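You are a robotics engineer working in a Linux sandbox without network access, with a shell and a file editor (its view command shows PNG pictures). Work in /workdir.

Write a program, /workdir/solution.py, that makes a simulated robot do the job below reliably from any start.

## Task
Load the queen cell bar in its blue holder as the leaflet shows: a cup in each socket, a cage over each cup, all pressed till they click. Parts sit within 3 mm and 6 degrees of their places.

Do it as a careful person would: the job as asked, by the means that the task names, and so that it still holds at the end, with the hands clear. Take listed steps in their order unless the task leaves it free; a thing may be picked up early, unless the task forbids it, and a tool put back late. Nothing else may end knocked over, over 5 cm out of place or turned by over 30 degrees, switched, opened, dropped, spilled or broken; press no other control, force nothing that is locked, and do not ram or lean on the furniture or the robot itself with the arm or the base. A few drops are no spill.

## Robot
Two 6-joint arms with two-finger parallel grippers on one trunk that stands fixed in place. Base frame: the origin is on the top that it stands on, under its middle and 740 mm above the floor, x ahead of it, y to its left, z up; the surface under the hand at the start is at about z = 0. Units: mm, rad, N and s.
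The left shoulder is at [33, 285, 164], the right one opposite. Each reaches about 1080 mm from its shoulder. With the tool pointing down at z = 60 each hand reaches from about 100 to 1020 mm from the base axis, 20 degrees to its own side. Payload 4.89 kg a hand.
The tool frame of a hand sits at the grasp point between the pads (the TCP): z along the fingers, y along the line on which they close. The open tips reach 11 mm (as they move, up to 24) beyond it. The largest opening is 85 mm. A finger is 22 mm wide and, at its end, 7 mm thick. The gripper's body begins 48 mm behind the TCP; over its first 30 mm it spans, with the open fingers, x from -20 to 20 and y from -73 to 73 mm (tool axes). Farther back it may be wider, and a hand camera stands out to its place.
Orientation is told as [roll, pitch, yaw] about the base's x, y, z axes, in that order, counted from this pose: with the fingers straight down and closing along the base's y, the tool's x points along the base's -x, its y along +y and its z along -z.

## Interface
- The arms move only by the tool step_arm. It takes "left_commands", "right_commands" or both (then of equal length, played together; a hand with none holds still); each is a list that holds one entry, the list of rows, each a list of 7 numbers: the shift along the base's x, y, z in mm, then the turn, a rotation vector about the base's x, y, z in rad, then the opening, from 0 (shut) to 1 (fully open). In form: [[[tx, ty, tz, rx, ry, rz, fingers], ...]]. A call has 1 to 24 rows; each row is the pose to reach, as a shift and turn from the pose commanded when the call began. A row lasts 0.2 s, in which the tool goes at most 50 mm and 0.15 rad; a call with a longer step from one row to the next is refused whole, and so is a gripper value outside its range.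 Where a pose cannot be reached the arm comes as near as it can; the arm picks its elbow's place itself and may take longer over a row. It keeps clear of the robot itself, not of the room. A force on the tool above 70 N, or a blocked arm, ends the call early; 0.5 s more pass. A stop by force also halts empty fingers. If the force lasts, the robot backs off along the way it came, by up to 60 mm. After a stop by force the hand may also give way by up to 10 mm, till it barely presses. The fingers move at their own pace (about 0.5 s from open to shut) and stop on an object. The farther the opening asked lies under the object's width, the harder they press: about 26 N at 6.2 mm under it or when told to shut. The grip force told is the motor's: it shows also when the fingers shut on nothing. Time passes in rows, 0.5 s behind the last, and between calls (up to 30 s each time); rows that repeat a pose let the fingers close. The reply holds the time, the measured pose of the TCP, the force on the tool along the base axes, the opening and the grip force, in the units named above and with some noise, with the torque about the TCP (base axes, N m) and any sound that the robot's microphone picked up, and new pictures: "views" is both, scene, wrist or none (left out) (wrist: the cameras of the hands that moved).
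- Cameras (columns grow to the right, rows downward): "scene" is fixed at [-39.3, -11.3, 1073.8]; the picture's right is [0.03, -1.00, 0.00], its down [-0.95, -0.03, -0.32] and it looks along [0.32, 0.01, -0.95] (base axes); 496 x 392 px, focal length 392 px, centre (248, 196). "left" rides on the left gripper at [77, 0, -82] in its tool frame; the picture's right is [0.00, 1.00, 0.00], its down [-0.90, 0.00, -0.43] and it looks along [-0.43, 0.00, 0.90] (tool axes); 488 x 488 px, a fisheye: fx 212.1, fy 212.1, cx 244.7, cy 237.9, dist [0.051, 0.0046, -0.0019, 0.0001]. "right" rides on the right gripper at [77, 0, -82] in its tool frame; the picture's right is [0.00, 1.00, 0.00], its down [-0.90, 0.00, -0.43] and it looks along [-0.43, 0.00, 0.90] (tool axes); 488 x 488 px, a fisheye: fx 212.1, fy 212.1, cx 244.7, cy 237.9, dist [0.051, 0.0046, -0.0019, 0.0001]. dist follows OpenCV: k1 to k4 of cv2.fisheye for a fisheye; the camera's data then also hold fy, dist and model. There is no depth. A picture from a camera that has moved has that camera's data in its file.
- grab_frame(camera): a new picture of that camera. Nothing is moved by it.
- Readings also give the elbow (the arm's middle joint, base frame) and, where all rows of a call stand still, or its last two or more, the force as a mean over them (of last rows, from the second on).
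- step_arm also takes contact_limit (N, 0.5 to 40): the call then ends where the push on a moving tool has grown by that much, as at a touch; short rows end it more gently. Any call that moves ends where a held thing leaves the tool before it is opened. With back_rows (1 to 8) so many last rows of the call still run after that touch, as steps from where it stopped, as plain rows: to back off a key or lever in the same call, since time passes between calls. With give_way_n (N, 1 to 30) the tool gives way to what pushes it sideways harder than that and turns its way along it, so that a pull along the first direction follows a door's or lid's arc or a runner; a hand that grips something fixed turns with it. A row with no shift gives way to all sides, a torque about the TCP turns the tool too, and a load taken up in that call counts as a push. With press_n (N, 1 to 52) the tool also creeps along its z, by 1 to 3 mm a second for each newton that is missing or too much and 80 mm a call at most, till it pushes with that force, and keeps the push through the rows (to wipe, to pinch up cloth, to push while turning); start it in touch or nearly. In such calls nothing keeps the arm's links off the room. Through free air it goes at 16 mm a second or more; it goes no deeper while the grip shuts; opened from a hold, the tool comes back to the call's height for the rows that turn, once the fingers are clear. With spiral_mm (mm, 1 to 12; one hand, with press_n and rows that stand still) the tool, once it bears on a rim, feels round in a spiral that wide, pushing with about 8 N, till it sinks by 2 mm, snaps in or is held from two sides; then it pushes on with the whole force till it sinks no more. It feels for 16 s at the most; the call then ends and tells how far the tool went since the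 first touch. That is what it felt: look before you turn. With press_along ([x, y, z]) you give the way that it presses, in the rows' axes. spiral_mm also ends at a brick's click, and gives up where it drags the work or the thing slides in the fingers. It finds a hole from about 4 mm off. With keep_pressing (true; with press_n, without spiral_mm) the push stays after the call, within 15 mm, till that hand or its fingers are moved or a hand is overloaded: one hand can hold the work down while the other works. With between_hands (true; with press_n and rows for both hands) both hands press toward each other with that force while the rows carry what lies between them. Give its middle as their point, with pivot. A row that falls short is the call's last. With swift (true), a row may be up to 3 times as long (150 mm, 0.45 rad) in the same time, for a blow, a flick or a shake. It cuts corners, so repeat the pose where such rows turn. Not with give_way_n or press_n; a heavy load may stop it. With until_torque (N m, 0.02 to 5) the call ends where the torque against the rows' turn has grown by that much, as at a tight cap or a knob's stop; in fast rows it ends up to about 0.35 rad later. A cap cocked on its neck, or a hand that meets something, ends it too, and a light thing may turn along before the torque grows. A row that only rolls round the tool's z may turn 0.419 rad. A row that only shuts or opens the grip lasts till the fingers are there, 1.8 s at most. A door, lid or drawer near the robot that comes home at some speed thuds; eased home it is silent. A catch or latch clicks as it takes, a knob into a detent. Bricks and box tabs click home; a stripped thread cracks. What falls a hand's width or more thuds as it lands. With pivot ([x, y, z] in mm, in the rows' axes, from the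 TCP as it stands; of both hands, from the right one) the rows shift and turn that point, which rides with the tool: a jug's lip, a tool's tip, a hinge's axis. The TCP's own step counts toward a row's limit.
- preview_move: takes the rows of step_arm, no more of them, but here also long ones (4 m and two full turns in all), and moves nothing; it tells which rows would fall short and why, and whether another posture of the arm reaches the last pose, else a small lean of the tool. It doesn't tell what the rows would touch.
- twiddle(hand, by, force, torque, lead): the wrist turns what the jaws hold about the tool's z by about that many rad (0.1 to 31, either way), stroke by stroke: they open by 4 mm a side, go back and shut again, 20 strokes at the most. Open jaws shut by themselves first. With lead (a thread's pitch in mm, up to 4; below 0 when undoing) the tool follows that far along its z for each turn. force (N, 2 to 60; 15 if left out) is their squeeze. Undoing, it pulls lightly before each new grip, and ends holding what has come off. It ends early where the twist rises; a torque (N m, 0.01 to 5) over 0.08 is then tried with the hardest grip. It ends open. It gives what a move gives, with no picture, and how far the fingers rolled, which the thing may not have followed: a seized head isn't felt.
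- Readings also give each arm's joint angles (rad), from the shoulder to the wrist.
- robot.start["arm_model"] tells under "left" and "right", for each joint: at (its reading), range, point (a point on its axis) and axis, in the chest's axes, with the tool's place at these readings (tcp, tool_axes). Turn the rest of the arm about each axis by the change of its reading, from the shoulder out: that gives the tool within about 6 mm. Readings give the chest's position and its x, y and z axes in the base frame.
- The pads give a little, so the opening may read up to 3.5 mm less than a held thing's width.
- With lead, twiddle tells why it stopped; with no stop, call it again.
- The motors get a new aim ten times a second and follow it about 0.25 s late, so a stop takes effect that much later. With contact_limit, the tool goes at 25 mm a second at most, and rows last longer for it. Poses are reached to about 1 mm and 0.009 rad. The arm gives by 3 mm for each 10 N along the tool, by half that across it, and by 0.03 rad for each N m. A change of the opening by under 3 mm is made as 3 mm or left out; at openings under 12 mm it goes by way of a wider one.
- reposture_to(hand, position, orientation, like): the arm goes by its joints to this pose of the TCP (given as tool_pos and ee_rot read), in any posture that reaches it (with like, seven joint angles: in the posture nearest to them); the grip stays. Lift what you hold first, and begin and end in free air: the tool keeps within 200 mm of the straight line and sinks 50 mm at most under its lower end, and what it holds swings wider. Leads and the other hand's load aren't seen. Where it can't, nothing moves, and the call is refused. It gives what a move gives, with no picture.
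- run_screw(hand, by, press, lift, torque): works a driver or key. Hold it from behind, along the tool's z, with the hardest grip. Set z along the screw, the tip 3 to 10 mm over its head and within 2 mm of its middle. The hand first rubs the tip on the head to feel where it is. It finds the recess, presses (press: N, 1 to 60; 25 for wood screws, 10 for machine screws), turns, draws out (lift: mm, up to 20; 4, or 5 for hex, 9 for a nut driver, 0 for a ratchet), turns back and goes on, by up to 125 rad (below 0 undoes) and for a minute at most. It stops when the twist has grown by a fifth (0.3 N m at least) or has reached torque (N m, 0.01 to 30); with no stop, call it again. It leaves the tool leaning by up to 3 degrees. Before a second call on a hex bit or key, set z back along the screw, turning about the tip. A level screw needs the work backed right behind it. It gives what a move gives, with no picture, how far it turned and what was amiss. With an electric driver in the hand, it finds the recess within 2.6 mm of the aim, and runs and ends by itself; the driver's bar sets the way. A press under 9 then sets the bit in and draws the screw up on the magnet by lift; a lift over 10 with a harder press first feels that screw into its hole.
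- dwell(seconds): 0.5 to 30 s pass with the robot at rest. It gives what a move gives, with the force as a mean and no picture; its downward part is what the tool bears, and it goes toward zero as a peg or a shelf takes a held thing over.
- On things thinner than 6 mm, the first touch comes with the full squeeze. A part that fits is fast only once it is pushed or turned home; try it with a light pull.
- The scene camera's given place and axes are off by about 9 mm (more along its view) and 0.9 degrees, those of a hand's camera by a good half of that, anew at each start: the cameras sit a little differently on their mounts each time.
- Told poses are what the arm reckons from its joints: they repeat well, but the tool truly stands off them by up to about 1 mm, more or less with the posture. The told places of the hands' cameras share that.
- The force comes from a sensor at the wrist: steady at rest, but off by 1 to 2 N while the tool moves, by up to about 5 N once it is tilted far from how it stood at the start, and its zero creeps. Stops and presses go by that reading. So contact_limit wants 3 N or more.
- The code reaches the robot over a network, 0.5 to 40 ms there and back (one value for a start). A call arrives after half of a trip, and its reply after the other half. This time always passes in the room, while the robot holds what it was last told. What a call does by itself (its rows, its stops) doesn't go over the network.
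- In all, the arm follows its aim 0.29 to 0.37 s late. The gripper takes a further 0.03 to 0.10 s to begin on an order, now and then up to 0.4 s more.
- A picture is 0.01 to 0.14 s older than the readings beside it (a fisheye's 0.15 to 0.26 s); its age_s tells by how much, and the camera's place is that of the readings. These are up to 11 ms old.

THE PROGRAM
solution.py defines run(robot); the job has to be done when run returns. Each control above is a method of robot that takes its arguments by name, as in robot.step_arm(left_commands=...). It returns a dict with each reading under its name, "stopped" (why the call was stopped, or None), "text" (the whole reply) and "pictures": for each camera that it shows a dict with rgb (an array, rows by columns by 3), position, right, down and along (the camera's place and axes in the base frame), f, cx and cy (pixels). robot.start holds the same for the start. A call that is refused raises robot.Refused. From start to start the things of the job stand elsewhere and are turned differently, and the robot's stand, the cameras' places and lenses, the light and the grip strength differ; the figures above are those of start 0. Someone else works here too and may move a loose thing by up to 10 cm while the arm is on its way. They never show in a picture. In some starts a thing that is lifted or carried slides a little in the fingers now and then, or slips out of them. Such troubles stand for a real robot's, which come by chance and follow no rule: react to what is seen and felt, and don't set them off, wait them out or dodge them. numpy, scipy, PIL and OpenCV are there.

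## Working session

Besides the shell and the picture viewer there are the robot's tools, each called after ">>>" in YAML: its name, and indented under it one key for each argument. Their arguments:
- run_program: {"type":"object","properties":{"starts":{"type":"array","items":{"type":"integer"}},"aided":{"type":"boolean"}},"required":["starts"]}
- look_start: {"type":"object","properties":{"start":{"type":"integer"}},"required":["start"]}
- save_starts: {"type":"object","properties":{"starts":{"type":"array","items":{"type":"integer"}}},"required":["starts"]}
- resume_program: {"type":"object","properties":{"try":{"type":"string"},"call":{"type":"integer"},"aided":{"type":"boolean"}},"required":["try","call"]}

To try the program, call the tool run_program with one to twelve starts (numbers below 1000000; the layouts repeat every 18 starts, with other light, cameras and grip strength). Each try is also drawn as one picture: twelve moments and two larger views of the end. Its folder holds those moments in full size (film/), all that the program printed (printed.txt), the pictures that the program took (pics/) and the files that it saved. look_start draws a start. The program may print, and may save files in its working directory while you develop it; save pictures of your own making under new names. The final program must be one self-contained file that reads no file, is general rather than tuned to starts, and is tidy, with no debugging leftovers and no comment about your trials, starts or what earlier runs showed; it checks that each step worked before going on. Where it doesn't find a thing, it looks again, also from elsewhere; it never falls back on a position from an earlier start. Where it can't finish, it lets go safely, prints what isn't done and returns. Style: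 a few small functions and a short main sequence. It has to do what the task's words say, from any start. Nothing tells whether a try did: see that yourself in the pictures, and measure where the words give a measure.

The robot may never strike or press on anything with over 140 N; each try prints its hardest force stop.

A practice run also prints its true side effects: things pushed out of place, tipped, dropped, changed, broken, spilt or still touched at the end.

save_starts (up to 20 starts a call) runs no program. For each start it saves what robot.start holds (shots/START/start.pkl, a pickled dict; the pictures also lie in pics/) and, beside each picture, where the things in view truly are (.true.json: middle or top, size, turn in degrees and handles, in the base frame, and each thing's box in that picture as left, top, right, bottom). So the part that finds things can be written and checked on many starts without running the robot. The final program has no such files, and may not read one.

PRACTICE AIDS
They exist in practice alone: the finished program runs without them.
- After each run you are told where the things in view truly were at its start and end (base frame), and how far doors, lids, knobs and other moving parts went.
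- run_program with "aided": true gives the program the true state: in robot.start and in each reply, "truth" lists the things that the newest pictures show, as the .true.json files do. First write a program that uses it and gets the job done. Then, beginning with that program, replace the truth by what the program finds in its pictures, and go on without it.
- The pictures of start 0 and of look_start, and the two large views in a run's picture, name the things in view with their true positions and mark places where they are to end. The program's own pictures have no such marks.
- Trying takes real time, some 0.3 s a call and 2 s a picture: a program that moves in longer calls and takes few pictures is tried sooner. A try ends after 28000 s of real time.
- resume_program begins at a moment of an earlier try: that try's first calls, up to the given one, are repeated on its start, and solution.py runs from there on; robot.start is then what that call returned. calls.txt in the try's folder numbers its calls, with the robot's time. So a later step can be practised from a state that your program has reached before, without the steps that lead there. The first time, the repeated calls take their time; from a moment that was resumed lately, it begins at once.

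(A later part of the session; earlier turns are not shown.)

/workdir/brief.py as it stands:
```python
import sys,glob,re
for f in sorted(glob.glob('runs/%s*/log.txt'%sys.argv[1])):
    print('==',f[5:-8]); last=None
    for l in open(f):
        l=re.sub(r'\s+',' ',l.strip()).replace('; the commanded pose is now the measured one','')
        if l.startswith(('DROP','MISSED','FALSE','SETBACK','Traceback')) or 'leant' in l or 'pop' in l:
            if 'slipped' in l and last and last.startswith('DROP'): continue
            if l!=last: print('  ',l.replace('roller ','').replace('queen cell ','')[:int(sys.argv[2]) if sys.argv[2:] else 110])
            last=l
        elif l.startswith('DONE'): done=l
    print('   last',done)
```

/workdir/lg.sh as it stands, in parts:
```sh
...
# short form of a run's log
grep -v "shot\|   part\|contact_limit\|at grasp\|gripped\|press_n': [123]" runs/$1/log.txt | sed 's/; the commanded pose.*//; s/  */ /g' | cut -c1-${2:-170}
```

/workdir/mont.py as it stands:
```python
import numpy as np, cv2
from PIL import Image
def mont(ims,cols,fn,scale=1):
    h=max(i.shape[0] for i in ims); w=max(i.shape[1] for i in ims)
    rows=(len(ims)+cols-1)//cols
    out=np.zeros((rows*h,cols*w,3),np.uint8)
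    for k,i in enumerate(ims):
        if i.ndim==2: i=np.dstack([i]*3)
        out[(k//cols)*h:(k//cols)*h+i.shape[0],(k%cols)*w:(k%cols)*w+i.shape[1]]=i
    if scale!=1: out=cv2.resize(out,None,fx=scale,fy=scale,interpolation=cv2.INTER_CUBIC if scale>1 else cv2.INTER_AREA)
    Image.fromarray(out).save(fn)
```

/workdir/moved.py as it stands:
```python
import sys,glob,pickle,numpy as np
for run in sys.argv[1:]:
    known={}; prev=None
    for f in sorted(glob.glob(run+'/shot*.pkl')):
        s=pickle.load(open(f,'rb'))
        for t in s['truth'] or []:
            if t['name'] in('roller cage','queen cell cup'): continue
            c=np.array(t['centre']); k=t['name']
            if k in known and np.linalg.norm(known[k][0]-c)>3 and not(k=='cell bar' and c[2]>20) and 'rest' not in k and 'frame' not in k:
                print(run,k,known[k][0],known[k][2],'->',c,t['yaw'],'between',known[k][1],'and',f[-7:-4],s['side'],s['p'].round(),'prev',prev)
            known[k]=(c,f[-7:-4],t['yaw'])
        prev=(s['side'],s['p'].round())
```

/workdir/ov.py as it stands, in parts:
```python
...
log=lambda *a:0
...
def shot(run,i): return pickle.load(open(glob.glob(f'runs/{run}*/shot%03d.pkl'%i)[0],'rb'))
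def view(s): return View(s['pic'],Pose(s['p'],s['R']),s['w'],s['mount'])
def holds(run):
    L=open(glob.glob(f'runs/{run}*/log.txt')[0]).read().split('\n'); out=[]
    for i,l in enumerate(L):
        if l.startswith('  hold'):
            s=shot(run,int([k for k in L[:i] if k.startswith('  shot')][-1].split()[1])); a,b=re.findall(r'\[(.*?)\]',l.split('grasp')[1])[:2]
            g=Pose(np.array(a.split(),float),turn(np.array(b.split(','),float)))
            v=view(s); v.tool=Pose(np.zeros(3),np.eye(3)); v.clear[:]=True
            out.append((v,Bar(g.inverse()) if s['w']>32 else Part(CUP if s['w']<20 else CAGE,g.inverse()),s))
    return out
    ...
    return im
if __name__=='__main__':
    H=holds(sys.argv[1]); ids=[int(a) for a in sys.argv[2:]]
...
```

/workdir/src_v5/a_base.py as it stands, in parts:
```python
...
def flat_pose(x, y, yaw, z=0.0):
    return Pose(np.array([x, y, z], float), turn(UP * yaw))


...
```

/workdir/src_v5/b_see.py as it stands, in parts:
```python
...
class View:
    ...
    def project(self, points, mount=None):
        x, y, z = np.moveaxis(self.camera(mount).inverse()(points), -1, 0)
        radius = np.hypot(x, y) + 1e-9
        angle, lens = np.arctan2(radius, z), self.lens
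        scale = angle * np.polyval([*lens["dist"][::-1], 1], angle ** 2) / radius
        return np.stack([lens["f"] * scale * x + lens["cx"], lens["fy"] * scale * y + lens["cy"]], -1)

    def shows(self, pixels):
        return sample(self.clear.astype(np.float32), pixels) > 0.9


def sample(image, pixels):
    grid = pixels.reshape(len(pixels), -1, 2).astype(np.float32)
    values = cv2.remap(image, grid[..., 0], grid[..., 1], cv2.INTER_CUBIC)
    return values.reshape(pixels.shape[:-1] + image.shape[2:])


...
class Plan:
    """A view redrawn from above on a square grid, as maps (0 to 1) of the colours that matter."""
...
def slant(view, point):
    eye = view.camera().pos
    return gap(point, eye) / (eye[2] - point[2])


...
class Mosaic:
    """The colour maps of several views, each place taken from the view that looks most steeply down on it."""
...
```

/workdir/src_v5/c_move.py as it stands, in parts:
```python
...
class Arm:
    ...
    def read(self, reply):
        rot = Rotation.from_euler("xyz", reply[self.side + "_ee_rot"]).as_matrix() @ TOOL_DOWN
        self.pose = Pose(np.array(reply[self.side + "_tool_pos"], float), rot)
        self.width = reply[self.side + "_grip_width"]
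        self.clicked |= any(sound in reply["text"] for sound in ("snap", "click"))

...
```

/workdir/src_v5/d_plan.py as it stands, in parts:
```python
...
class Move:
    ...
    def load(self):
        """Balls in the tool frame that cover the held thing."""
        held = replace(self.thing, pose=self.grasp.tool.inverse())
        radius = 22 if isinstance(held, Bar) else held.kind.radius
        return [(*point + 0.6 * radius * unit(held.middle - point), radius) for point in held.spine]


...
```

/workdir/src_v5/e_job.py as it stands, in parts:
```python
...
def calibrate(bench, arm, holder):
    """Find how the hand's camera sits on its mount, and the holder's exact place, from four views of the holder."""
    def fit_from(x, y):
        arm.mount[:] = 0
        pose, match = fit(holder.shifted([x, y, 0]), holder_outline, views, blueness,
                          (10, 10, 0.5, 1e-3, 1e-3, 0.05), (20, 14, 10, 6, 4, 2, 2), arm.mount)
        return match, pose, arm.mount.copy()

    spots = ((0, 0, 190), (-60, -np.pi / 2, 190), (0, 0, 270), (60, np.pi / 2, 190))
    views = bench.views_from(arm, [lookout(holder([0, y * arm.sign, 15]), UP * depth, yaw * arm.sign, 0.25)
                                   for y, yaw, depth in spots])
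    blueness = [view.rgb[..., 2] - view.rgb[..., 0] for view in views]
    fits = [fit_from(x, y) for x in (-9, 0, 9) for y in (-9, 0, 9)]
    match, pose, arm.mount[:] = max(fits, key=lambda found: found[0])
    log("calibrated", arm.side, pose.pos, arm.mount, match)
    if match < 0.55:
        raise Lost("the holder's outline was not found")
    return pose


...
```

>>> run_program:
  starts: [226,227,228,229,230,231,232,233,234,235]
  aided: true

```text
start 226: the program ran to its end; ended at 1161 s after 590 calls; force stops 0; side effects: none; picture: runs/025_start226/film.png
truly, at the start (base frame, mm): cell bar middle [144.0, 59.0, 12.0], turned -82.0 degrees; queen cell cup middle [370.0, 220.0, 9.0], turned 15.0 degrees; roller cage middle [174.0, -171.0, 14.0], turned 125.0 degrees; queen cell cup middle [296.0, 78.0, 21.0], turned 6.0 degrees; roller cage middle [421.0, 2.0, 14.0], turned 169.0 degrees; queen cell cup middle [226.0, 4.0, 9.0], turned 161.0 degrees; roller cage middle [291.0, -276.0, 14.0], turned -100.0 degrees; queen cell cup middle [373.0, 84.0, 9.0], turned -34.0 degrees; roller cage middle [175.0, -124.0, 14.0], turned -4.0 degrees; queen cell cup middle [127.0, 215.0, 9.0], turned 27.0 degrees; roller cage middle [288.0, -311.0, 14.0], turned 1.0 degrees; cell bar leaflet middle [532.0, 69.0, 133.0], turned -84.0 degrees
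truly, at the end (base frame, mm): cell bar middle [290.0, 90.0, 34.0], turned -90.0 degrees; queen cell cup middle [290.0, 90.0, 55.0], turned 58.0 degrees; roller cage middle [290.0, 135.0, 73.0], turned -91.0 degrees; queen cell cup middle [290.0, 0.0, 55.0], turned 93.0 degrees; roller cage middle [290.0, 0.0, 73.0], turned -85.0 degrees; queen cell cup middle [290.0, 45.0, 55.0], turned 59.0 degrees; roller cage middle [290.0, 90.0, 73.0], turned -146.0 degrees; queen cell cup middle [290.0, 135.0, 55.0], turned -169.0 degrees; roller cage middle [290.0, 180.0, 73.0], turned -91.0 degrees; queen cell cup middle [290.0, 180.0, 55.0], turned 87.0 degrees; roller cage middle [290.0, 45.0, 73.0], turned -130.0 degrees; cup rack middle [290.0, 355.0, 10.0], turned -90.0 degrees; frame bottom bar middle [320.0, 675.0, 25.0], turned -90.0 degrees; frame top bar middle [260.0, 675.0, 30.0], turned -90.0 degrees; bar rest middle [290.0, 675.0, 10.0], turned -90.0 degrees
The cell bar is loaded.

start 227: the program ran to its end; ended at 877 s after 417 calls; force stops 0; side effects: none; picture: runs/025_start227/film.png
truly, at the start (base frame, mm): cell bar middle [151.0, -53.0, 12.0], turned -90.0 degrees; queen cell cup middle [226.0, 387.0, 9.0], turned -87.0 degrees; roller cage middle [346.0, 43.0, 26.0], turned -15.0 degrees; queen cell cup middle [427.0, 224.0, 9.0], turned -105.0 degrees; roller cage middle [268.0, -103.0, 17.0], turned 54.0 degrees; queen cell cup middle [464.0, 283.0, 9.0], turned 177.0 degrees; roller cage middle [418.0, -52.0, 14.0], turned -129.0 degrees; queen cell cup middle [248.0, 220.0, 9.0], turned -60.0 degrees; roller cage middle [246.0, 40.0, 14.0], turned -4.0 degrees; queen cell cup middle [464.0, 213.0, 9.0],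 turned -105.0 degrees; roller cage middle [395.0, -330.0, 14.0], turned -11.0 degrees; cell bar leaflet middle [594.0, 52.0, 133.0], turned -90.0 degrees; cup rack middle [340.0, 305.0, 10.0], turned -90.0 degrees; cage rack middle [317.0, -212.0, 11.0], turned -97.0 degrees
truly, at the end (base frame, mm): cell bar middle [339.0, 40.0, 34.0], turned -90.0 degrees; roller cage middle [339.0, 40.0, 73.0], turned -130.0 degrees; queen cell cup middle [339.0, -5.0, 55.0], turned 101.0 degrees; roller cage middle [339.0, 85.0, 73.0], turned 17.0 degrees; roller cage middle [339.0, -5.0, 73.0], turned -99.0 degrees; queen cell cup middle [339.0, -50.0, 55.0], turned 118.0 degrees; roller cage middle [340.0, 130.0, 73.0], turned 40.0 degrees; roller cage middle [339.0, -50.0, 73.0], turned -53.0 degrees; frame bottom bar middle [370.0, 625.0, 25.0], turned -90.0 degrees; frame top bar middle [310.0, 625.0, 30.0], turned -90.0 degrees; bar rest middle [340.0, 625.0, 10.0], turned -90.0 degrees; cup rack middle [340.0, 305.0, 10.0], turned -90.0 degrees; cage rack middle [317.0, -212.0, 11.0], turned -97.0 degrees
The cell bar is loaded.

start 228: the program ran to its end; ended at 1016 s after 493 calls; force stops 0; side effects: none; picture: runs/025_start228/film.png
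truly, at the start (base frame, mm): cell bar middle [230.0, -232.0, 12.0], turned -90.0 degrees; queen cell cup middle [260.0, 340.0, 9.0], turned 176.0 degrees; roller cage middle [226.0, 195.0, 14.0], turned 127.0 degrees; queen cell cup middle [158.0, -46.0, 9.0], turned 2.0 degrees; roller cage middle [319.0, -7.0, 26.0], turned -43.0 degrees; queen cell cup middle [188.0, 51.0, 9.0], turned 87.0 degrees; roller cage middle [304.0, -82.0, 26.0], turned 152.0 degrees; queen cell cup middle [418.0, 73.0, 9.0], turned -128.0 degrees; roller cage middle [358.0, -382.0, 14.0], turned -166.0 degrees; queen cell cup middle [364.0, 381.0, 9.0], turned 112.0 degrees; roller cage middle [414.0, -72.0, 20.0], turned 127.0 degrees; cell bar leaflet middle [616.0, -111.0, 133.0], turned -92.0 degrees; cage rack middle [340.0, -275.0, 11.0], turned -90.0 degrees
truly, at the end (base frame, mm): cell bar middle [340.0, -10.0, 34.0], turned -90.0 degrees; queen cell cup middle [340.0, 80.0, 55.0], turned 25.0 degrees; roller cage middle [340.0, -10.0, 73.0], turned -121.0 degrees; queen cell cup middle [340.0, -100.0, 55.0], turned 119.0 degrees; roller cage middle [340.0, 35.0, 73.0], turned -111.0 degrees; queen cell cup middle [340.0, 35.0, 55.0], turned 42.0 degrees; roller cage middle [340.0, 80.0, 73.0], turned 95.0 degrees; roller cage middle [340.0, -55.0, 73.0], turned -39.0 degrees; queen cell cup middle [340.0, -10.0, 55.0], turned 159.0 degrees; roller cage middle [340.0, -100.0, 73.0], turned -116.0 degrees; frame bottom bar middle [370.0, 575.0, 25.0], turned -90.0 degrees; frame top bar middle [310.0, 575.0, 30.0], turned -90.0 degrees; bar rest middle [340.0, 575.0, 10.0], turned -90.0 degrees; cage rack middle [340.0, -275.0, 11.0], turned -90.0 degrees; cup rack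 middle [340.0, 255.0, 10.0], turned -90.0 degrees
Trying again: the thing slipped out of the fingers
The cell bar is loaded.

start 229: the program ran to its end; ended at 1320 s after 665 calls; force stops 0; side effects: none; picture: runs/025_start229/film.png
truly, at the start (base frame, mm): cell bar middle [169.0, 140.0, 12.0], turned -114.0 degrees; queen cell cup middle [312.0, 380.0, 9.0], turned -51.0 degrees; roller cage middle [187.0, -78.0, 14.0], turned -138.0 degrees; queen cell cup middle [268.0, 180.0, 21.0], turned -138.0 degrees; roller cage middle [398.0, -250.0, 14.0], turned 73.0 degrees; queen cell cup middle [181.0, 378.0, 9.0], turned -132.0 degrees; roller cage middle [278.0, -276.0, 19.0], turned -158.0 degrees; queen cell cup middle [312.0, 341.0, 9.0], turned 146.0 degrees; roller cage middle [348.0, -170.0, 24.0], turned 95.0 degrees; queen cell cup middle [353.0, 170.0, 9.0], turned -73.0 degrees; roller cage middle [359.0, 20.0, 14.0], turned 81.0 degrees; frame bottom bar middle [320.0, 675.0, 25.0], turned -90.0 degrees; cup rack middle [385.0, 356.0, 10.0], turned -88.0 degrees; frame top bar middle [260.0, 675.0, 30.0], turned -90.0 degrees; bar rest middle [290.0, 675.0, 10.0], turned -90.0 degrees
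truly, at the end (base frame, mm): cell bar middle [290.0, 89.0, 34.0], turned 90.0 degrees; roller cage middle [290.0, 134.0, 73.0], turned -121.0 degrees; queen cell cup middle [290.0, -1.0, 55.0], turned -69.0 degrees; roller cage middle [290.0, 179.0, 73.0], turned -80.0 degrees; roller cage middle [290.0, 44.0, 73.0], turned -62.0 degrees; roller cage middle [290.0, 89.0, 73.0], turned -67.0 degrees; roller cage middle [290.0, -1.0, 73.0], turned -68.0 degrees; cup rack middle [385.0, 356.0, 10.0], turned -88.0 degrees; frame bottom bar middle [320.0, 675.0, 25.0], turned -90.0 degrees; frame top bar middle [260.0, 675.0, 30.0], turned -90.0 degrees; bar rest middle [290.0, 675.0, 10.0], turned -90.0 degrees
Trying again: on a closer look there is no room for the fingers
Trying again: a cup is not where it was
Trying again: a cup is not where it was
Trying again: the fingers did not close on the thing
The cell bar is loaded.

start 230: the program ran to its end; ended at 1135 s after 541 calls; force stops 0; side effects: none; picture: runs/025_start230/film.png
truly, at the start (base frame, mm): cell bar middle [110.0, 102.0, 12.0], turned -106.0 degrees; queen cell cup middle [454.0, 105.0, 9.0], turned 68.0 degrees; roller cage middle [202.0, 34.0, 14.0], turned -40.0 degrees; queen cell cup middle [342.0, -36.0, 21.0], turned -72.0 degrees; roller cage middle [242.0, 75.0, 14.0], turned -147.0 degrees; queen cell cup middle [420.0, 170.0, 9.0], turned -22.0 degrees; roller cage middle [470.0, -127.0, 14.0], turned 6.0 degrees; queen cell cup middle [400.0, 36.0, 9.0], turned 0.0 degrees; roller cage middle [438.0, -145.0, 14.0], turned 175.0 degrees; queen cell cup middle [245.0, 277.0, 9.0], turned 38.0 degrees; roller cage middle [459.0, -198.0, 14.0],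 turned 13.0 degrees; cell bar leaflet middle [605.0, 165.0, 133.0], turned -96.0 degrees; cage rack middle [340.0, -225.0, 11.0], turned -90.0 degrees; cup rack middle [340.0, 305.0, 10.0], turned -90.0 degrees
truly, at the end (base frame, mm): cell bar middle [340.0, 40.0, 34.0], turned -90.0 degrees; queen cell cup middle [340.0, 85.0, 55.0], turned 96.0 degrees; roller cage middle [340.0, 130.0, 73.0], turned -78.0 degrees; queen cell cup middle [340.0, -50.0, 55.0], turned 53.0 degrees; roller cage middle [340.0, 85.0, 73.0], turned 25.0 degrees; queen cell cup middle [340.0, 40.0, 55.0], turned 177.0 degrees; roller cage middle [340.0, -50.0, 73.0], turned -30.0 degrees; queen cell cup middle [340.0, 130.0, 55.0], turned 53.0 degrees; roller cage middle [340.0, -5.0, 73.0], turned 145.0 degrees; queen cell cup middle [340.0, -5.0, 55.0], turned 158.0 degrees; roller cage middle [340.0, 40.0, 73.0], turned -92.0 degrees; frame bottom bar middle [370.0, 625.0, 25.0], turned -90.0 degrees; frame top bar middle [310.0, 625.0, 30.0], turned -90.0 degrees; bar rest middle [340.0, 625.0, 10.0], turned -90.0 degrees; cup rack middle [340.0, 305.0, 10.0], turned -90.0 degrees; cell bar leaflet middle [605.0, 165.0, 133.0], turned -96.0 degrees
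Trying again: a cup is not where it was
The cell bar is loaded.

start 231: the program ran to its end; ended at 1022 s after 537 calls; force stops 0; side effects: none; picture: runs/025_start231/film.png
truly, at the start (base frame, mm): cell bar middle [188.0, 25.0, 12.0], turned -93.0 degrees; queen cell cup middle [374.0, 239.0, 9.0], turned 79.0 degrees; roller cage middle [176.0, -287.0, 14.0], turned -47.0 degrees; queen cell cup middle [117.0, 111.0, 9.0], turned -154.0 degrees; roller cage middle [402.0, -44.0, 14.0], turned -129.0 degrees; queen cell cup middle [296.0, 64.0, 21.0], turned 122.0 degrees; roller cage middle [328.0, 2.0, 26.0], turned 66.0 degrees; queen cell cup middle [262.0, -33.0, 21.0], turned 6.0 degrees; roller cage middle [171.0, -184.0, 14.0], turned -162.0 degrees; queen cell cup middle [149.0, 220.0, 9.0], turned 36.0 degrees; roller cage middle [415.0, -400.0, 19.0], turned 0.0 degrees; cell bar leaflet middle [555.0, 10.0, 133.0], turned -93.0 degrees; cage rack middle [356.0, -313.0, 11.0], turned -71.0 degrees
truly, at the end (base frame, mm): cell bar middle [290.0, -9.0, 34.0], turned -90.0 degrees; roller cage middle [290.0, -9.0, 73.0], turned -40.0 degrees; roller cage middle [290.0, -54.0, 73.0], turned 133.0 degrees; roller cage middle [290.0, 81.0, 73.0], turned 51.0 degrees; queen cell cup middle [290.0, -99.0, 55.0], turned 84.0 degrees; roller cage middle [290.0, 36.0, 73.0], turned -139.0 degrees; roller cage middle [290.0, -99.0, 73.0], turned -50.0 degrees; frame bottom bar middle [320.0, 575.0, 25.0], turned -90.0 degrees; frame top bar middle [260.0, 575.0, 30.0], turned -90.0 degrees; bar rest middle [290.0, 575.0, 10.0], turned -90.0 degrees; cage rack middle [356.0, -313.0, 11.0], turned -71.0 degrees; cup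 rack middle [290.0, 255.0, 10.0], turned -90.0 degrees
The cell bar is loaded.

start 232: the program ran to its end; ended at 1076 s after 508 calls; force stops 0; side effects: none; picture: runs/025_start232/film.png
truly, at the start (base frame, mm): cell bar middle [173.0, 160.0, 12.0], turned -88.0 degrees; queen cell cup middle [398.0, 148.0, 9.0], turned -29.0 degrees; roller cage middle [369.0, -238.0, 24.0], turned 51.0 degrees; queen cell cup middle [184.0, 360.0, 9.0], turned 12.0 degrees; roller cage middle [203.0, -93.0, 14.0], turned 83.0 degrees; queen cell cup middle [220.0, 176.0, 9.0], turned 92.0 degrees; roller cage middle [374.0, -309.0, 19.0], turned -48.0 degrees; queen cell cup middle [363.0, 196.0, 9.0], turned -63.0 degrees; roller cage middle [177.0, -223.0, 14.0], turned -168.0 degrees; queen cell cup middle [107.0, 149.0, 9.0], turned 141.0 degrees; roller cage middle [511.0, -293.0, 14.0], turned -54.0 degrees; cell bar leaflet middle [543.0, 136.0, 133.0], turned -92.0 degrees; cage rack middle [371.0, -202.0, 11.0], turned -95.0 degrees
truly, at the end (base frame, mm): cell bar middle [290.0, 91.0, 34.0], turned 90.0 degrees; roller cage middle [290.0, 1.0, 73.0], turned -27.0 degrees; queen cell cup middle [290.0, 46.0, 55.0], turned 179.0 degrees; roller cage middle [290.0, 91.0, 73.0], turned -88.0 degrees; roller cage middle [290.0, 46.0, 73.0], turned -85.0 degrees; queen cell cup middle [290.0, 1.0, 55.0], turned 158.0 degrees; roller cage middle [290.0, 181.0, 73.0], turned -119.0 degrees; roller cage middle [290.0, 136.0, 73.0], turned -129.0 degrees; cup rack middle [290.0, 355.0, 10.0], turned -90.0 degrees; frame bottom bar middle [320.0, 675.0, 25.0], turned -90.0 degrees; frame top bar middle [260.0, 675.0, 30.0], turned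 -90.0 degrees; bar rest middle [290.0, 675.0, 10.0], turned -90.0 degrees; cell bar leaflet middle [543.0, 136.0, 133.0], turned -92.0 degrees; cage rack middle [371.0, -202.0, 11.0], turned -95.0 degrees
Trying again: on a closer look there is no room for the fingers
The cell bar is loaded.

start 233: the program ran to its end; ended at 1738 s after 816 calls; force stops 0; side effects: none; picture: runs/025_start233/film.png
truly, at the start (base frame, mm): cell bar middle [159.0, 89.0, 12.0], turned 85.0 degrees; queen cell cup middle [442.0, 89.0, 9.0], turned 35.0 degrees; roller cage middle [311.0, -351.0, 14.0], turned -44.0 degrees; queen cell cup middle [227.0, 29.0, 9.0], turned 21.0 degrees; roller cage middle [287.0, 18.0, 24.0], turned -112.0 degrees; queen cell cup middle [288.0, 415.0, 9.0], turned 57.0 degrees; roller cage middle [315.0, -298.0, 19.0], turned -47.0 degrees; queen cell cup middle [228.0, 338.0, 9.0], turned -71.0 degrees; roller cage middle [239.0, -65.0, 14.0], turned -62.0 degrees; queen cell cup middle [321.0, -43.0, 21.0], turned 157.0 degrees; roller cage middle [434.0, -111.0, 14.0], turned 173.0 degrees; cell bar leaflet middle [607.0, 142.0, 133.0], turned -87.0 degrees; cup rack middle [340.0, 305.0, 10.0], turned -90.0 degrees
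truly, at the end (base frame, mm): cell bar middle [341.0, 40.0, 34.0], turned 90.0 degrees; queen cell cup middle [341.0, 85.0, 55.0], turned 67.0 degrees; roller cage middle [350.0, -391.0, 14.0], turned 135.0 degrees; queen cell cup middle [341.0, -50.0, 55.0], turned 119.0 degrees; roller cage middle [457.0, -5.0, 14.0], turned -180.0 degrees; queen cell cup middle [341.0, -5.0, 55.0], turned 162.0 degrees; roller cage middle [328.0, -321.0, 14.0], turned -58.0 degrees; queen cell cup middle [341.0, 40.0, 55.0], turned 42.0 degrees; roller cage middle [239.0, -65.0, 14.0], turned -62.0 degrees; queen cell cup middle [328.0, -183.0, 9.0], turned 39.0 degrees; roller cage middle [434.0, -111.0, 14.0], turned 173.0 degrees; frame bottom bar middle [370.0, 625.0, 25.0], turned -90.0 degrees; frame top bar middle [310.0, 625.0, 30.0], turned -90.0 degrees; bar rest middle [340.0, 625.0, 10.0], turned -90.0 degrees; cup rack middle [340.0, 305.0, 10.0], turned -90.0 degrees; cage rack middle [252.0, -249.0, 11.0], turned -108.0 degrees
Trying again: the fingers met something on the way down
Trying again: the fingers met something on the way down
Trying again: the fingers met something on the way down
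Trying again: the fingers met something on the way down
Trying again: the fingers met something on the way down
Trying again: the fingers met something on the way down
Trying again: the fingers met something on the way down
Trying again: nothing can be got at
Trying again: the fingers met something on the way down
Trying again: the fingers met something on the way down
Trying again: the fingers met something on the way down
Trying again: the fingers met something on the way down
Trying again: nothing can be got at
Trying again: the fingers met something on the way down
Trying again: the fingers met something on the way down
Not done: cup 5, cage 1, cage 2, cage 3, cage 4, cage 5

start 234: the program ran to its end; ended at 1046 s after 551 calls; force stops 0; side effects: none; picture: runs/025_start234/film.png
truly, at the start (base frame, mm): cell bar middle [156.0, 237.0, 12.0], turned 88.0 degrees; queen cell cup middle [326.0, 260.0, 9.0], turned -59.0 degrees; roller cage middle [209.0, 130.0, 14.0], turned -30.0 degrees; queen cell cup middle [430.0, 204.0, 9.0], turned 94.0 degrees; roller cage middle [169.0, -257.0, 14.0], turned -124.0 degrees; queen cell cup middle [300.0, 105.0, 21.0], turned -46.0 degrees; roller cage middle [167.0, 38.0, 14.0], turned -125.0 degrees; queen cell cup middle [293.0, 476.0, 9.0], turned 130.0 degrees; roller cage middle [438.0, -222.0, 14.0], turned 58.0 degrees; queen cell cup middle [415.0, 297.0, 9.0], turned -29.0 degrees; roller cage middle [173.0, -364.0, 14.0], turned -123.0 degrees; cell bar leaflet middle [579.0, 96.0, 133.0], turned -93.0 degrees; cage rack middle [272.0, -208.0, 11.0], turned -108.0 degrees; cup rack middle [340.0, 355.0, 10.0], turned -90.0 degrees
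truly, at the end (base frame, mm): cell bar middle [340.0, 91.0, 34.0], turned 90.0 degrees; queen cell cup middle [340.0, 181.0, 55.0], turned 106.0 degrees; roller cage middle [340.0, 46.0, 73.0], turned -89.0 degrees; queen cell cup middle [341.0, 1.0, 55.0], turned -78.0 degrees; roller cage middle [340.0, 91.0, 73.0], turned -99.0 degrees; queen cell cup middle [340.0, 46.0, 55.0], turned 113.0 degrees; roller cage middle [340.0, 181.0, 73.0], turned 41.0 degrees; queen cell cup middle [340.0, 91.0, 55.0], turned 26.0 degrees; roller cage middle [340.0, 136.0, 73.0], turned -142.0 degrees; queen cell cup middle [340.0, 136.0, 55.0], turned 87.0 degrees; roller cage middle [341.0, 1.0, 73.0], turned -55.0 degrees; cup rack middle [340.0, 355.0, 10.0], turned -90.0 degrees; frame bottom bar middle [370.0, 675.0, 25.0], turned -90.0 degrees; frame top bar middle [310.0, 675.0, 30.0], turned -90.0 degrees; bar rest middle [340.0, 675.0, 10.0], turned -90.0 degrees
The cell bar is loaded.

start 235: the program ran to its end; ended at 1157 s after 554 calls; force stops 0; side effects: none; picture: runs/025_start235/film.png
truly, at the start (base frame, mm): queen cell cup middle [324.0, 454.0, 9.0], turned -94.0 degrees; roller cage middle [470.0, -42.0, 14.0], turned 164.0 degrees; queen cell cup middle [237.0, 199.0, 9.0], turned -54.0 degrees; roller cage middle [144.0, -104.0, 14.0], turned 87.0 degrees; queen cell cup middle [334.0, 403.0, 9.0], turned 27.0 degrees; roller cage middle [414.0, -121.0, 14.0], turned -81.0 degrees; queen cell cup middle [260.0, 110.0, 9.0], turned 4.0 degrees; roller cage middle [335.0, -327.0, 14.0], turned 7.0 degrees; queen cell cup middle [320.0, 31.0, 21.0], turned 93.0 degrees; roller cage middle [389.0, -288.0, 24.0],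 turned 66.0 degrees; cell bar leaflet middle [586.0, -23.0, 133.0], turned -96.0 degrees; cup rack middle [340.0, 305.0, 10.0], turned -90.0 degrees; cage rack middle [371.0, -228.0, 11.0], turned -83.0 degrees
truly, at the end (base frame, mm): cell bar middle [340.0, 39.0, 34.0], turned 90.0 degrees; queen cell cup middle [340.0, -6.0, 55.0], turned 61.0 degrees; roller cage middle [340.0, -51.0, 73.0], turned -73.0 degrees; queen cell cup middle [340.0, -51.0, 55.0], turned 141.0 degrees; roller cage middle [340.0, 84.0, 73.0], turned -71.0 degrees; roller cage middle [340.0, 129.0, 73.0], turned -63.0 degrees; queen cell cup middle [340.0, 84.0, 55.0], turned -156.0 degrees; roller cage middle [340.0, -6.0, 73.0], turned -117.0 degrees; queen cell cup middle [340.0, 39.0, 55.0], turned 61.0 degrees; roller cage middle [340.0, 39.0, 73.0], turned -86.0 degrees; frame bottom bar middle [370.0, 625.0, 25.0], turned -90.0 degrees; frame top bar middle [310.0, 625.0, 30.0], turned -90.0 degrees; bar rest middle [340.0, 625.0, 10.0], turned -90.0 degrees; cup rack middle [340.0, 305.0, 10.0], turned -90.0 degrees; cage rack middle [370.0, -229.0, 11.0], turned -82.0 degrees
Trying again: the thing slipped out of the fingers
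The cell bar is loaded.
```

```bash
cd /workdir; python brief.py 025 | cut -c1-120; python moved.py runs/025_*; grep -v "   part\|preview\|shot " runs/025_start233/log.txt | sed 's/  */ /g; s/; the commanded pose.*//' | cut -c1-200 | awk '/DONE cup 4/{f=1} f' | head -50
```

```text
== 025_start226
   last DONE cage 5
== 025_start227
   last DONE cage 5
== 025_start228
   SETBACK the thing slipped out of the fingers
   last DONE cage 5
== 025_start229
   FALSE cup [150.74 121.41 8.5 ] shots 0
   FALSE cup [312.69 590.66 16.04] shots 0
   SETBACK on a closer look there is no room for the fingers
   SETBACK a cup is not where it was
   FALSE cup [312.69 590.66 16.04] shots 22
   FALSE cup [150.41 121.99 8.5 ] shots 22
   SETBACK a cup is not where it was
   FALSE cage [332.13 5.01 20.32] shots 38
   SETBACK the fingers did not close on the thing
   last DONE cage 5
== 025_start230
   FALSE cup [136.77 166.11 12.62] shots 0
   SETBACK a cup is not where it was
   last DONE cage 5
== 025_start231
   last DONE cage 5
== 025_start232
   SETBACK on a closer look there is no room for the fingers
   last DONE cage 5
== 025_start233
   SETBACK the fingers met something on the way down
   SETBACK nothing can be got at
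   SETBACK the fingers met something on the way down
   SETBACK nothing can be got at
   SETBACK the fingers met something on the way down
   last DONE cup 4
== 025_start234
   last DONE cage 5
== 025_start235
   SETBACK the thing slipped out of the fingers
   last DONE cage 5
runs/025_start235 cell bar [120.  53.  12.] 107.0 -> [124.  60.  12.] 105.0 between 019 and 020 right [ 475. -330.  218.] prev ('left', array([137., -16., 105.]))
DONE cup 4
SETBACK nothing can be got at
surveyed 6 bar [339.89 39.65 22. ] leaflet [508. 136. 0.] [(array([340., 304.]), 20), (array([340., 609.]), 45), (array([ 542., -575.]), 45)]
move right 0.6 [ 327.23 -183.48 8.5 ] tool [-0.46 0.58 -0.67] [ 0.41 -0.53 -0.74] to [340.05 129.66 37.98] [-0.63 0.23 -0.74] 31.0
move right 0.6 [ 327.91 -183.5 8.5 ] tool [-0.46 0.58 -0.67] [ 0.42 -0.52 -0.74] to [340.05 129.66 37.98] [-0.63 0.23 -0.74] 31.0
 #577 t1218 {'contact_limit': 5} [337.4, -195.2, 33.9] F [-2.0, -1.0, 3.1] w 30.7 ["stopped in row 12 (right hand): the force on the tool changed by as much as was asked
SETBACK the fingers met something on the way down
surveyed 6 bar [339.89 39.65 22. ] leaflet [510. 134. 0.] [(array([340., 304.]), 20), (array([346.13, 584.12]), 45), (array([ 583., -576.]), 45)]
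move right -2.4 [ 327.49 -183.67 8.5 ] tool [-0.47 0.57 -0.67] [-0.43 0.52 0.74] to [340.05 129.66 37.98] [ 0.63 0.23 -0.74] 31.0
move right -2.4 [ 327.52 -183.29 8.5 ] tool [-0.46 0.58 -0.67] [-0.42 0.52 0.74] to [340.05 129.66 37.98] [ 0.63 0.23 -0.74] 31.0
 #617 t1301 {'contact_limit': 5} [337.0, -194.6, 33.9] F [-2.3, -0.9, 3.8] w 31.1 ["stopped in row 12 (right hand): the force on the tool changed by as much as was asked
SETBACK the fingers met something on the way down
surveyed 6 bar [339.89 39.65 22. ] leaflet [512. 134. 0.] [(array([342., 306.]), 20), (array([341.93, 594.28]), 45), (array([ 458., -584.]), 45)]
move right -2.4 [ 327.24 -183.06 8.5 ] tool [-0.47 0.57 -0.67] [ 0.42 -0.52 -0.74] to [340.05 129.66 37.98] [-0.63 0.23 -0.74] 31.0
move right -2.4 [ 327.95 -183.28 8.5 ] tool [-0.47 0.58 -0.67] [ 0.42 -0.52 -0.74] to [340.05 129.66 37.98] [-0.63 0.23 -0.74] 31.0
 #661 t1400 {'contact_limit': 5} [338.0, -194.3, 33.7] F [-2.9, -1.1, 3.2] w 30.7 ["stopped in row 11 (right hand): the force on the tool changed by as much as was asked
SETBACK the fingers met something on the way down
surveyed 6 bar [339.89 39.65 22. ] leaflet [510. 136. 0.] [(array([340., 306.]), 20), (array([364., 608.]), 45)]
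move right -5.4 [ 327.27 -183.44 8.5 ] tool [-0.47 0.58 -0.67] [-0.42 0.52 0.74] to [340.05 129.66 37.98] [ 0.63 0.23 -0.74] 31.0
move right -5.4 [ 327.15 -183.38 8.5 ] tool [-0.47 0.58 -0.67] [-0.42 0.52 0.74] to [340.05 129.66 37.98] [ 0.63 0.23 -0.74] 31.0
 #702 t1485 {'contact_limit': 5} [336.8, -195.3, 33.8] F [-3.3, -1.0, 2.7] w 30.7 ["stopped in row 12 (right hand): the force on the tool changed by as much as was asked
SETBACK the fingers met something on the way down
surveyed 6 bar [339.89 39.65 22. ] leaflet [512. 136. 0.] [(array([340., 304.]), 20), (array([ 269.9 , -233.43]), 45), (array([342., 566.]), 45)]
SETBACK nothing can be got at
surveyed 6 bar [339.89 39.65 22. ] leaflet [508. 136. 0.] [(array([340., 304.]), 20), (array([340., 610.]), 45), (array([ 543., -575.]), 45), (array([588.77, 142.26]), 45)]
move right -5.4 [ 327.32 -183.46 8.5 ] tool [-0.46 0.58 -0.67] [ 0.42 -0.52 -0.74] to [340.05 129.66 37.98] [-0.63 0.23 -0.74] 31.0
move right -5.4 [ 327.65 -183.61 8.5 ] tool [-0.47 0.57 -0.67] [ 0.42 -0.52 -0.74] to [340.05 129.66 37.98] [-0.63 0.23 -0.74] 31.0
 #773 t1648 {'contact_limit': 5} [336.5, -195.3, 33.8] F [-2.9, -1.0, 3.3] w 31.1 ["stopped in row 12 (right hand): the force on the tool changed by as much as was asked
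SETBACK the fingers met something on the way down
surveyed 6 bar [339.89 39.65 22. ] leaflet [510. 134. 0.] [(array([340., 304.]), 20), (array([ 586., -576.]), 45), (array([325.97, 592.33]), 45)]
move right -8.4 [ 327.65 -183.41 8.5 ] tool [-0.47 0.57 -0.67] [-0.43 0.52 0.74] to [340.05 129.66 37.98] [ 0.63 0.23 -0.74] 31.0
move right -8.4 [ 327.41 -183.22 8.5 ] tool [-0.47 0.57 -0.67] [-0.42 0.52 0.74] to [340.05 129.66 37.98] [ 0.63 0.23 -0.74] 31.0
 #813 t1730 {'contact_limit': 5} [337.4, -194.7, 34.0] F [-2.9, -1.5, 3.3] w 31.1 ["stopped in row 12 (right hand): the force on the tool changed by as much as was asked
SETBACK the fingers met something on the way down
```

View /workdir/runs/025_start233/film.png

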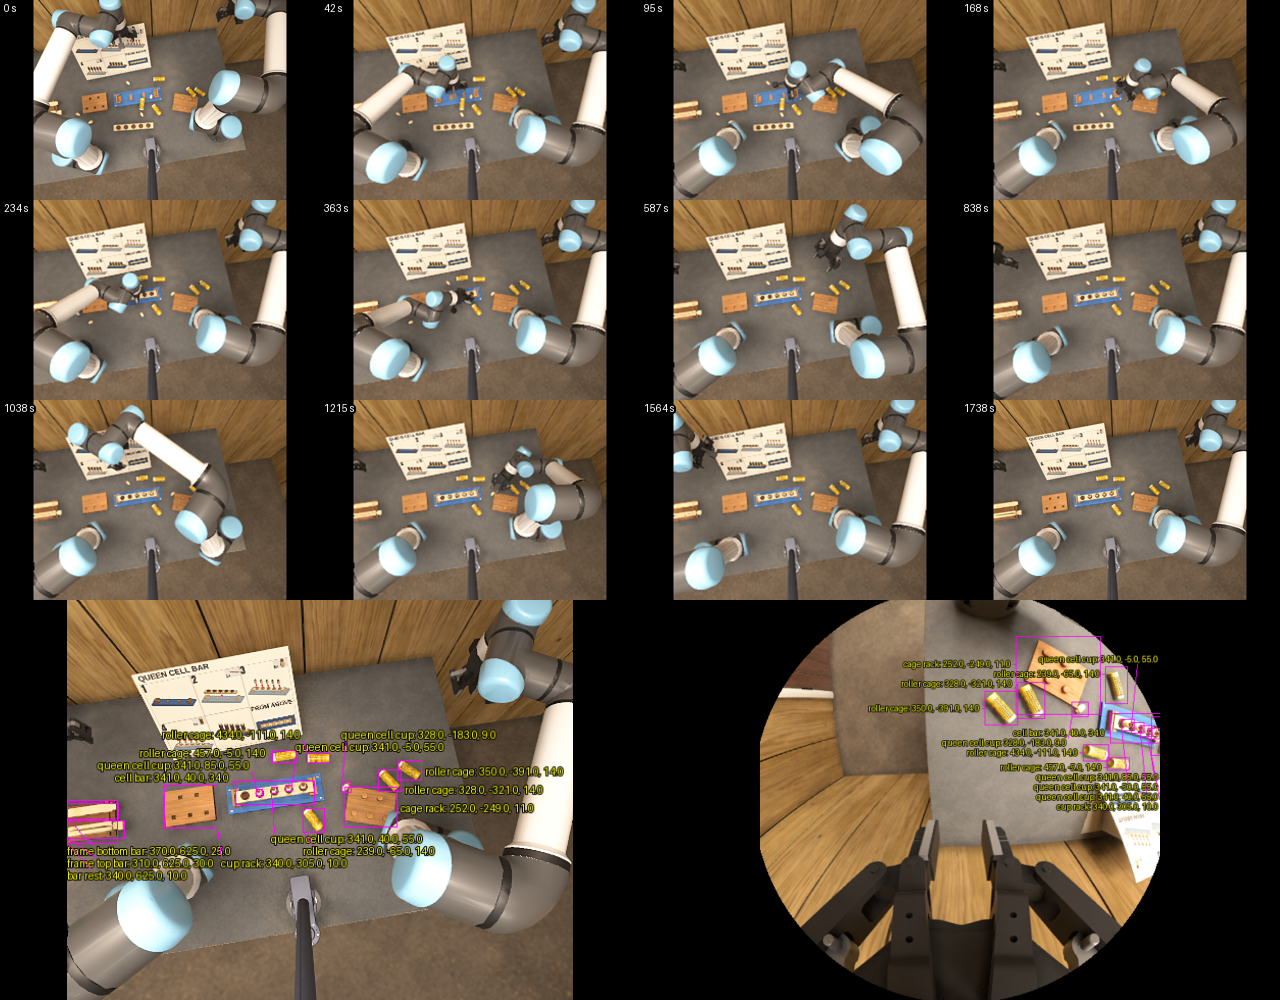

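```bash
cd /workdir && grep -v "   part\|preview\|shot \|top \|down \|press_n\|at grasp" runs/025_start233/log.txt | sed 's/  */ /g; s/; the commanded pose.*//' | cut -c1-190 | grep -v "contact_limit': [47]" | head -36; cat > t_m.py <<'EOF'
import sys
exec(open('ov.py').read().split("if __name__")[0])
run=sys.argv[1]; first=int(sys.argv[2])
S=[shot(run,i) for i in range(first,first+8)]
if first==0:
    for s in S: s['mount']=np.array(re.findall(r'\[(.*?)\]',[l for l in open(glob.glob(f'runs/{run}*/log.txt')[0]) if l.startswith('calibrated '+s['side'])][0])[1].split(),float)
vs=[view(s) for s in S]
M=Mosaic(vs)
plans=[Plan(v,(330,50),(330,650),2.0,12.) for v in vs]
ch=np.array([np.where(p.shown,p.slant,9) for p in plans]).argmin(0)
rgb=np.take_along_axis(np.array([sample(v.rgb,v.project(M.points)) for v in vs]),ch[None,...,None],0)[0]
im=np.vstack([rgb.clip(0,255)[::-1,::-1],np.repeat(M.wood[::-1,::-1,None]*255,3,2)]).astype(np.uint8)
cv2.imwrite('v/a.png',cv2.resize(im,None,fx=1.5,fy=1.5)[...,::-1])
EOF
python t_m.py 025_start233 0
```

```text
calibrated left [339.81 39.43 0.05] [-0.53 -3.42 5.68 0. 0. 0.01] 0.9382911392405063
calibrated right [339.96 39.87 0.09] [-1.22 -0.12 3.8 0.01 0. 0. ] 0.9224683544303798
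bar [158.64 88.38 0.58] [0.09 1. 0. ] 0.9212253829321663
surveyed 10 bar [158.64 88.38 0. ] leaflet [508. 136. 0.] [(array([340., 304.]), 20), (array([340., 609.]), 45), (array([ 542., -575.]), 45), (array([589.29, 144.18]), 45)]
move right 12.0 [286.48 17.29 25.58] tool [ 0.31 -0.09 -0.95] [-0.91 0.26 -0.32] to [460. -41. 14.75] [ 0. 0. -1.] 41.5
move right 11.4 [286.99 17.6 24.55] tool [-0.05 0.01 -1. ] [-0.96 0.27 0.05] to [460. -41. 14.75] [ 0. 0.37 -0.93] 41.5
 #68 t142 {'contact_limit': 5} [281.2, 19.1, 41.5] F [-0.1, -0.5, 1.3] w 41.4 []
 gripped 27.4
move right 4.5 [321.01 -42.65 21.77] tool [-0.24 0.09 -0.97] [-0.9 0.36 0.26] to [ 429.29 -238.25 9.5 ] [-0.32 0.19 -0.93] 24.0
move right 4.8 [321.28 -42.58 21.36] tool [-0.18 0.08 -0.98] [-0.9 0.38 0.2 ] to [ 316.75 -170.71 9.5 ] [ 0.19 -0.32 -0.93] 24.0
 #87 t176 {'contact_limit': 5} [312.7, -39.6, 42.2] F [-0.3, -0.4, 1.8] w 24.4 []
 gripped 17.0
move left 12.0 [158.64 88.38 12. ] tool [ 0. 0. -1.] [0.09 1. 0. ] to [339.89 39.65 22. ] [-0. -0. -1.] 54
bar [158.79 88.28 0.09] [0.09 1. 0. ] 0.9953161592505855
move left 12.0 [158.79 88.28 12. ] tool [ 0. 0. -1.] [0.09 1. 0. ] to [339.89 39.65 22. ] [-0. -0. -1.] 54
 #108 t221 {'contact_limit': 5} [159.1, 88.1, 27.2] F [-0.7, -0.2, 1.1] w 54.4 []
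 gripped 35.9
bar [339.82 39.27 21.83] [0.01 1. 0. ] 0.9865771812080537
DONE the bar
move right 11.7 [ 325. -185. 9.5] tool [-0.32 0.56 -0.77] [ 0.38 -0.66 -0.64] to [339.74 -50.34 38.02] [-0.38 -0.66 -0.64] 31.0
move right 10.1 [ 327.94 -183.63 8.5 ] tool [-0.4 0.5 -0.77] [ 0.48 -0.6 -0.64] to [339.74 -50.34 38.02] [-0.38 -0.66 -0.64] 31.0
 #137 t278 {'contact_limit': 5} [336.5, -193.5, 35.3] F [-1.3, -0.5, 2.4] w 31.4 ["stopped in row 12 (right hand): the force on the tool changed by as much as was asked
SETBACK the fingers met something on the way down
surveyed 10 bar [339.89 39.65 22. ] leaflet [508. 136. 0.] [(array([340., 304.]), 20), (array([326., 609.]), 45), (array([ 544., -575.]), 45)]
move left 10.0 [226.32 28.97 8.5 ] tool [-0.6 -0.24 -0.77] [-0.71 -0.29 0.64] to [339.74 -50.34 38.02] [ 0.38 -0.66 -0.64] 31.0
move left 10.0 [226.45 29.04 8.5 ] tool [-0.6 -0.23 -0.77] [-0.71 -0.28 0.64] to [339.74 -50.34 38.02] [ 0.38 -0.66 -0.64] 31.0
 #175 t356 {'contact_limit': 5} [239.0, 34.0, 29.0] F [-0.6, 1.2, -0.2] w 31.4 []
 gripped 17.0
 #184 t378 {'contact_limit': 5} [339.8, -50.2, 109.4] F [-0.2, 0.1, 1.2] w 0.0 []
DONE cup 1
move right 10.0 [ 327.48 -183.82 8.5 ] tool [-0.4 0.51 -0.77] [-0.47 0.6 0.64] to [339.81 -5.34 38.01] [ 0.72 0.26 -0.64] 31.0
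move right 10.0 [ 327.65 -183.33 8.5 ] tool [-0.4 0.5 -0.77] [-0.48 0.6 0.64] to [339.81 -5.34 38.01] [ 0.72 0.26 -0.64] 31.0
 #203 t412 {'contact_limit': 5} [337.2, -193.8, 35.1] F [-1.0, -1.0, 2.0] w 30.7 ["stopped in row 11 (right hand): the force on the tool changed by as much as was asked
SETBACK the fingers met something on the way down
surveyed 9 bar [339.89 39.65 22. ] leaflet [508. 136. 0.] [(array([340., 304.]), 20), (array([323., 609.]), 45), (array([ 542., -575.]), 45), (array([588.29, 140.15]), 45)]
move left 10.0 [287.83 414.72 8.5 ] tool [-0.36 -0.53 -0.77] [-0.43 -0.64 0.64] to [339.81 -5.34 38.01] [ 0.72 -0.26 -0.64] 31.0
```

View /workdir/v/a.png

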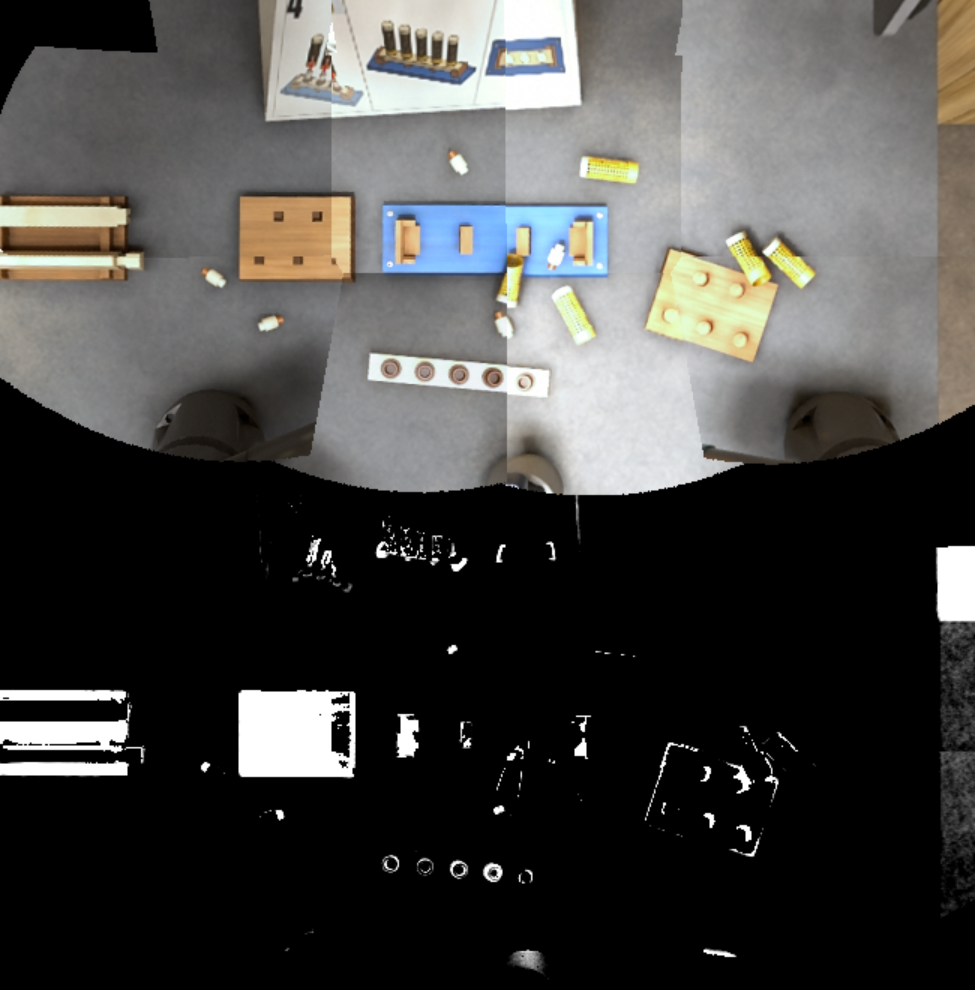

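```bash
cd /workdir && cat > t_w.py <<'EOF'
import sys
exec(open('ov.py').read().split("if __name__")[0])
from multiprocessing import Pool
def one(run):
    try: S=[pickle.load(open(f'{run}/shot%03d.pkl'%i,'rb')) for i in range(8)]
    except Exception: return []
    L=open(run+'/log.txt').read().split('\n')
    try:
        for s in S: s['mount']=np.array(re.findall(r'\[(.*?)\]',[l for l in L if l.startswith('calibrated '+s['side'])][0])[1].split(),float)
    except Exception: return []
    vs=[view(s) for s in S]; out=[]
    T={t['name']:t for s in S for t in s['truth'] or [] if 'rack' in t['name']}
    for n,t in T.items():
        pts=flat_pose(*t['centre'][:2],np.radians(t['yaw']+90),10)([(x,y,0) for x in range(-45,46,6) for y in range(-65,66,6)])
        for v in sorted(vs,key=lambda v:slant(v,np.array(t['centre'])))[:1]:
            px=v.project(pts); ok=v.shows(px)
            if ok.sum()<50: continue
            rgb=np.clip(sample(v.rgb,px),1,255)[ok]; raw=sample(v.lens['rgb'].astype(np.float32),px)[ok]
            hsv=cv2.cvtColor(rgb[None],cv2.COLOR_RGB2HSV)[0]
            out.append((np.median(hsv[:,0]),run[5:],n[:4],np.percentile(hsv[:,0],[15,85]).round(),np.median(hsv,0).round(2),np.median(raw,0).round()))
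    return out
if __name__=='__main__':
    with Pool(2) as p: R=sum(p.map(one,sorted(glob.glob('runs/02[0-5]_*'))),[])
    R.sort(key=lambda r:r[0])
    print(len(R))
    for r in R[:4]+R[-22:]: print(*r[1:])
EOF
python t_w.py
```

```text
94
020_start112 cage [29. 29.] [ 29.12   0.52 202.41] [197. 151.  99.]
022_start207 cage [29. 30.] [ 29.35   0.51 217.88] [210. 163. 109.]
020_start120 cage [28. 30.] [ 29.4    0.52 201.53] [195. 150. 100.]
025_start231 cage [28. 30.] [ 29.47   0.52 205.05] [205. 153.  99.]
025_start230 cage [29. 32.] [ 30.6    0.5  188.01] [199. 141.  89.]
025_start230 cup  [30. 31.] [ 30.63   0.5  216.07] [228. 163. 102.]
025_start231 cup  [30. 32.] [ 30.64   0.51 230.84] [241. 175. 108.]
025_start234 cage [30. 32.] [ 30.66   0.49 219.01] [228. 168. 105.]
020_start122 cup  [30. 31.] [ 30.66   0.5  213.18] [224. 161. 100.]
020_start122 cage [30. 32.] [ 30.71   0.49 215.41] [225. 165. 105.]
022_start202 cup  [30. 32.] [ 30.76   0.5  229.01] [244. 172. 107.]
022_start206 cup  [30. 32.] [ 30.97   0.52 206.77] [226. 155.  90.]
020_start117 cage [30. 32.] [ 30.97   0.5  201.71] [214. 154.  95.]
020_start108 cage [30. 32.] [ 31.01   0.49 222.96] [233. 170. 109.]
022_start203 cage [30. 33.] [ 31.01   0.49 229.39] [248. 177. 105.]
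021_start137 cage [30. 32.] [ 31.04   0.5  222.25] [235. 170. 105.]
025_start233 cup  [30. 32.] [ 31.04   0.51 192.93] [216. 145.  84.]
025_start229 cage [30. 35.] [ 31.14   0.49 234.88] [232. 177. 123.]
022_start203 cup  [30. 33.] [ 31.26   0.5  236.98] [254. 184. 108.]
020_start124 cage [30. 44.] [ 31.28   0.52 221.24] [249. 167.  90.]
022_start202 cage [30. 33.] [ 31.56   0.46 235.18] [248. 185. 119.]
020_start116 cage [31. 33.] [ 31.83   0.46 211.6 ] [221. 167. 108.]
020_start121 cage [30. 39.] [ 32.63   0.5  233.44] [253. 178. 106.]
020_start125 cage [30. 40.] [ 36.2    0.45 233.33] [255. 193. 114.]
022_start206 cage [32. 43.] [ 37.05   0.41 233.52] [255. 195. 125.]
025_start233 cage [45. 82.] [ 66.29   0.24 235.63] [255. 239. 157.]
```

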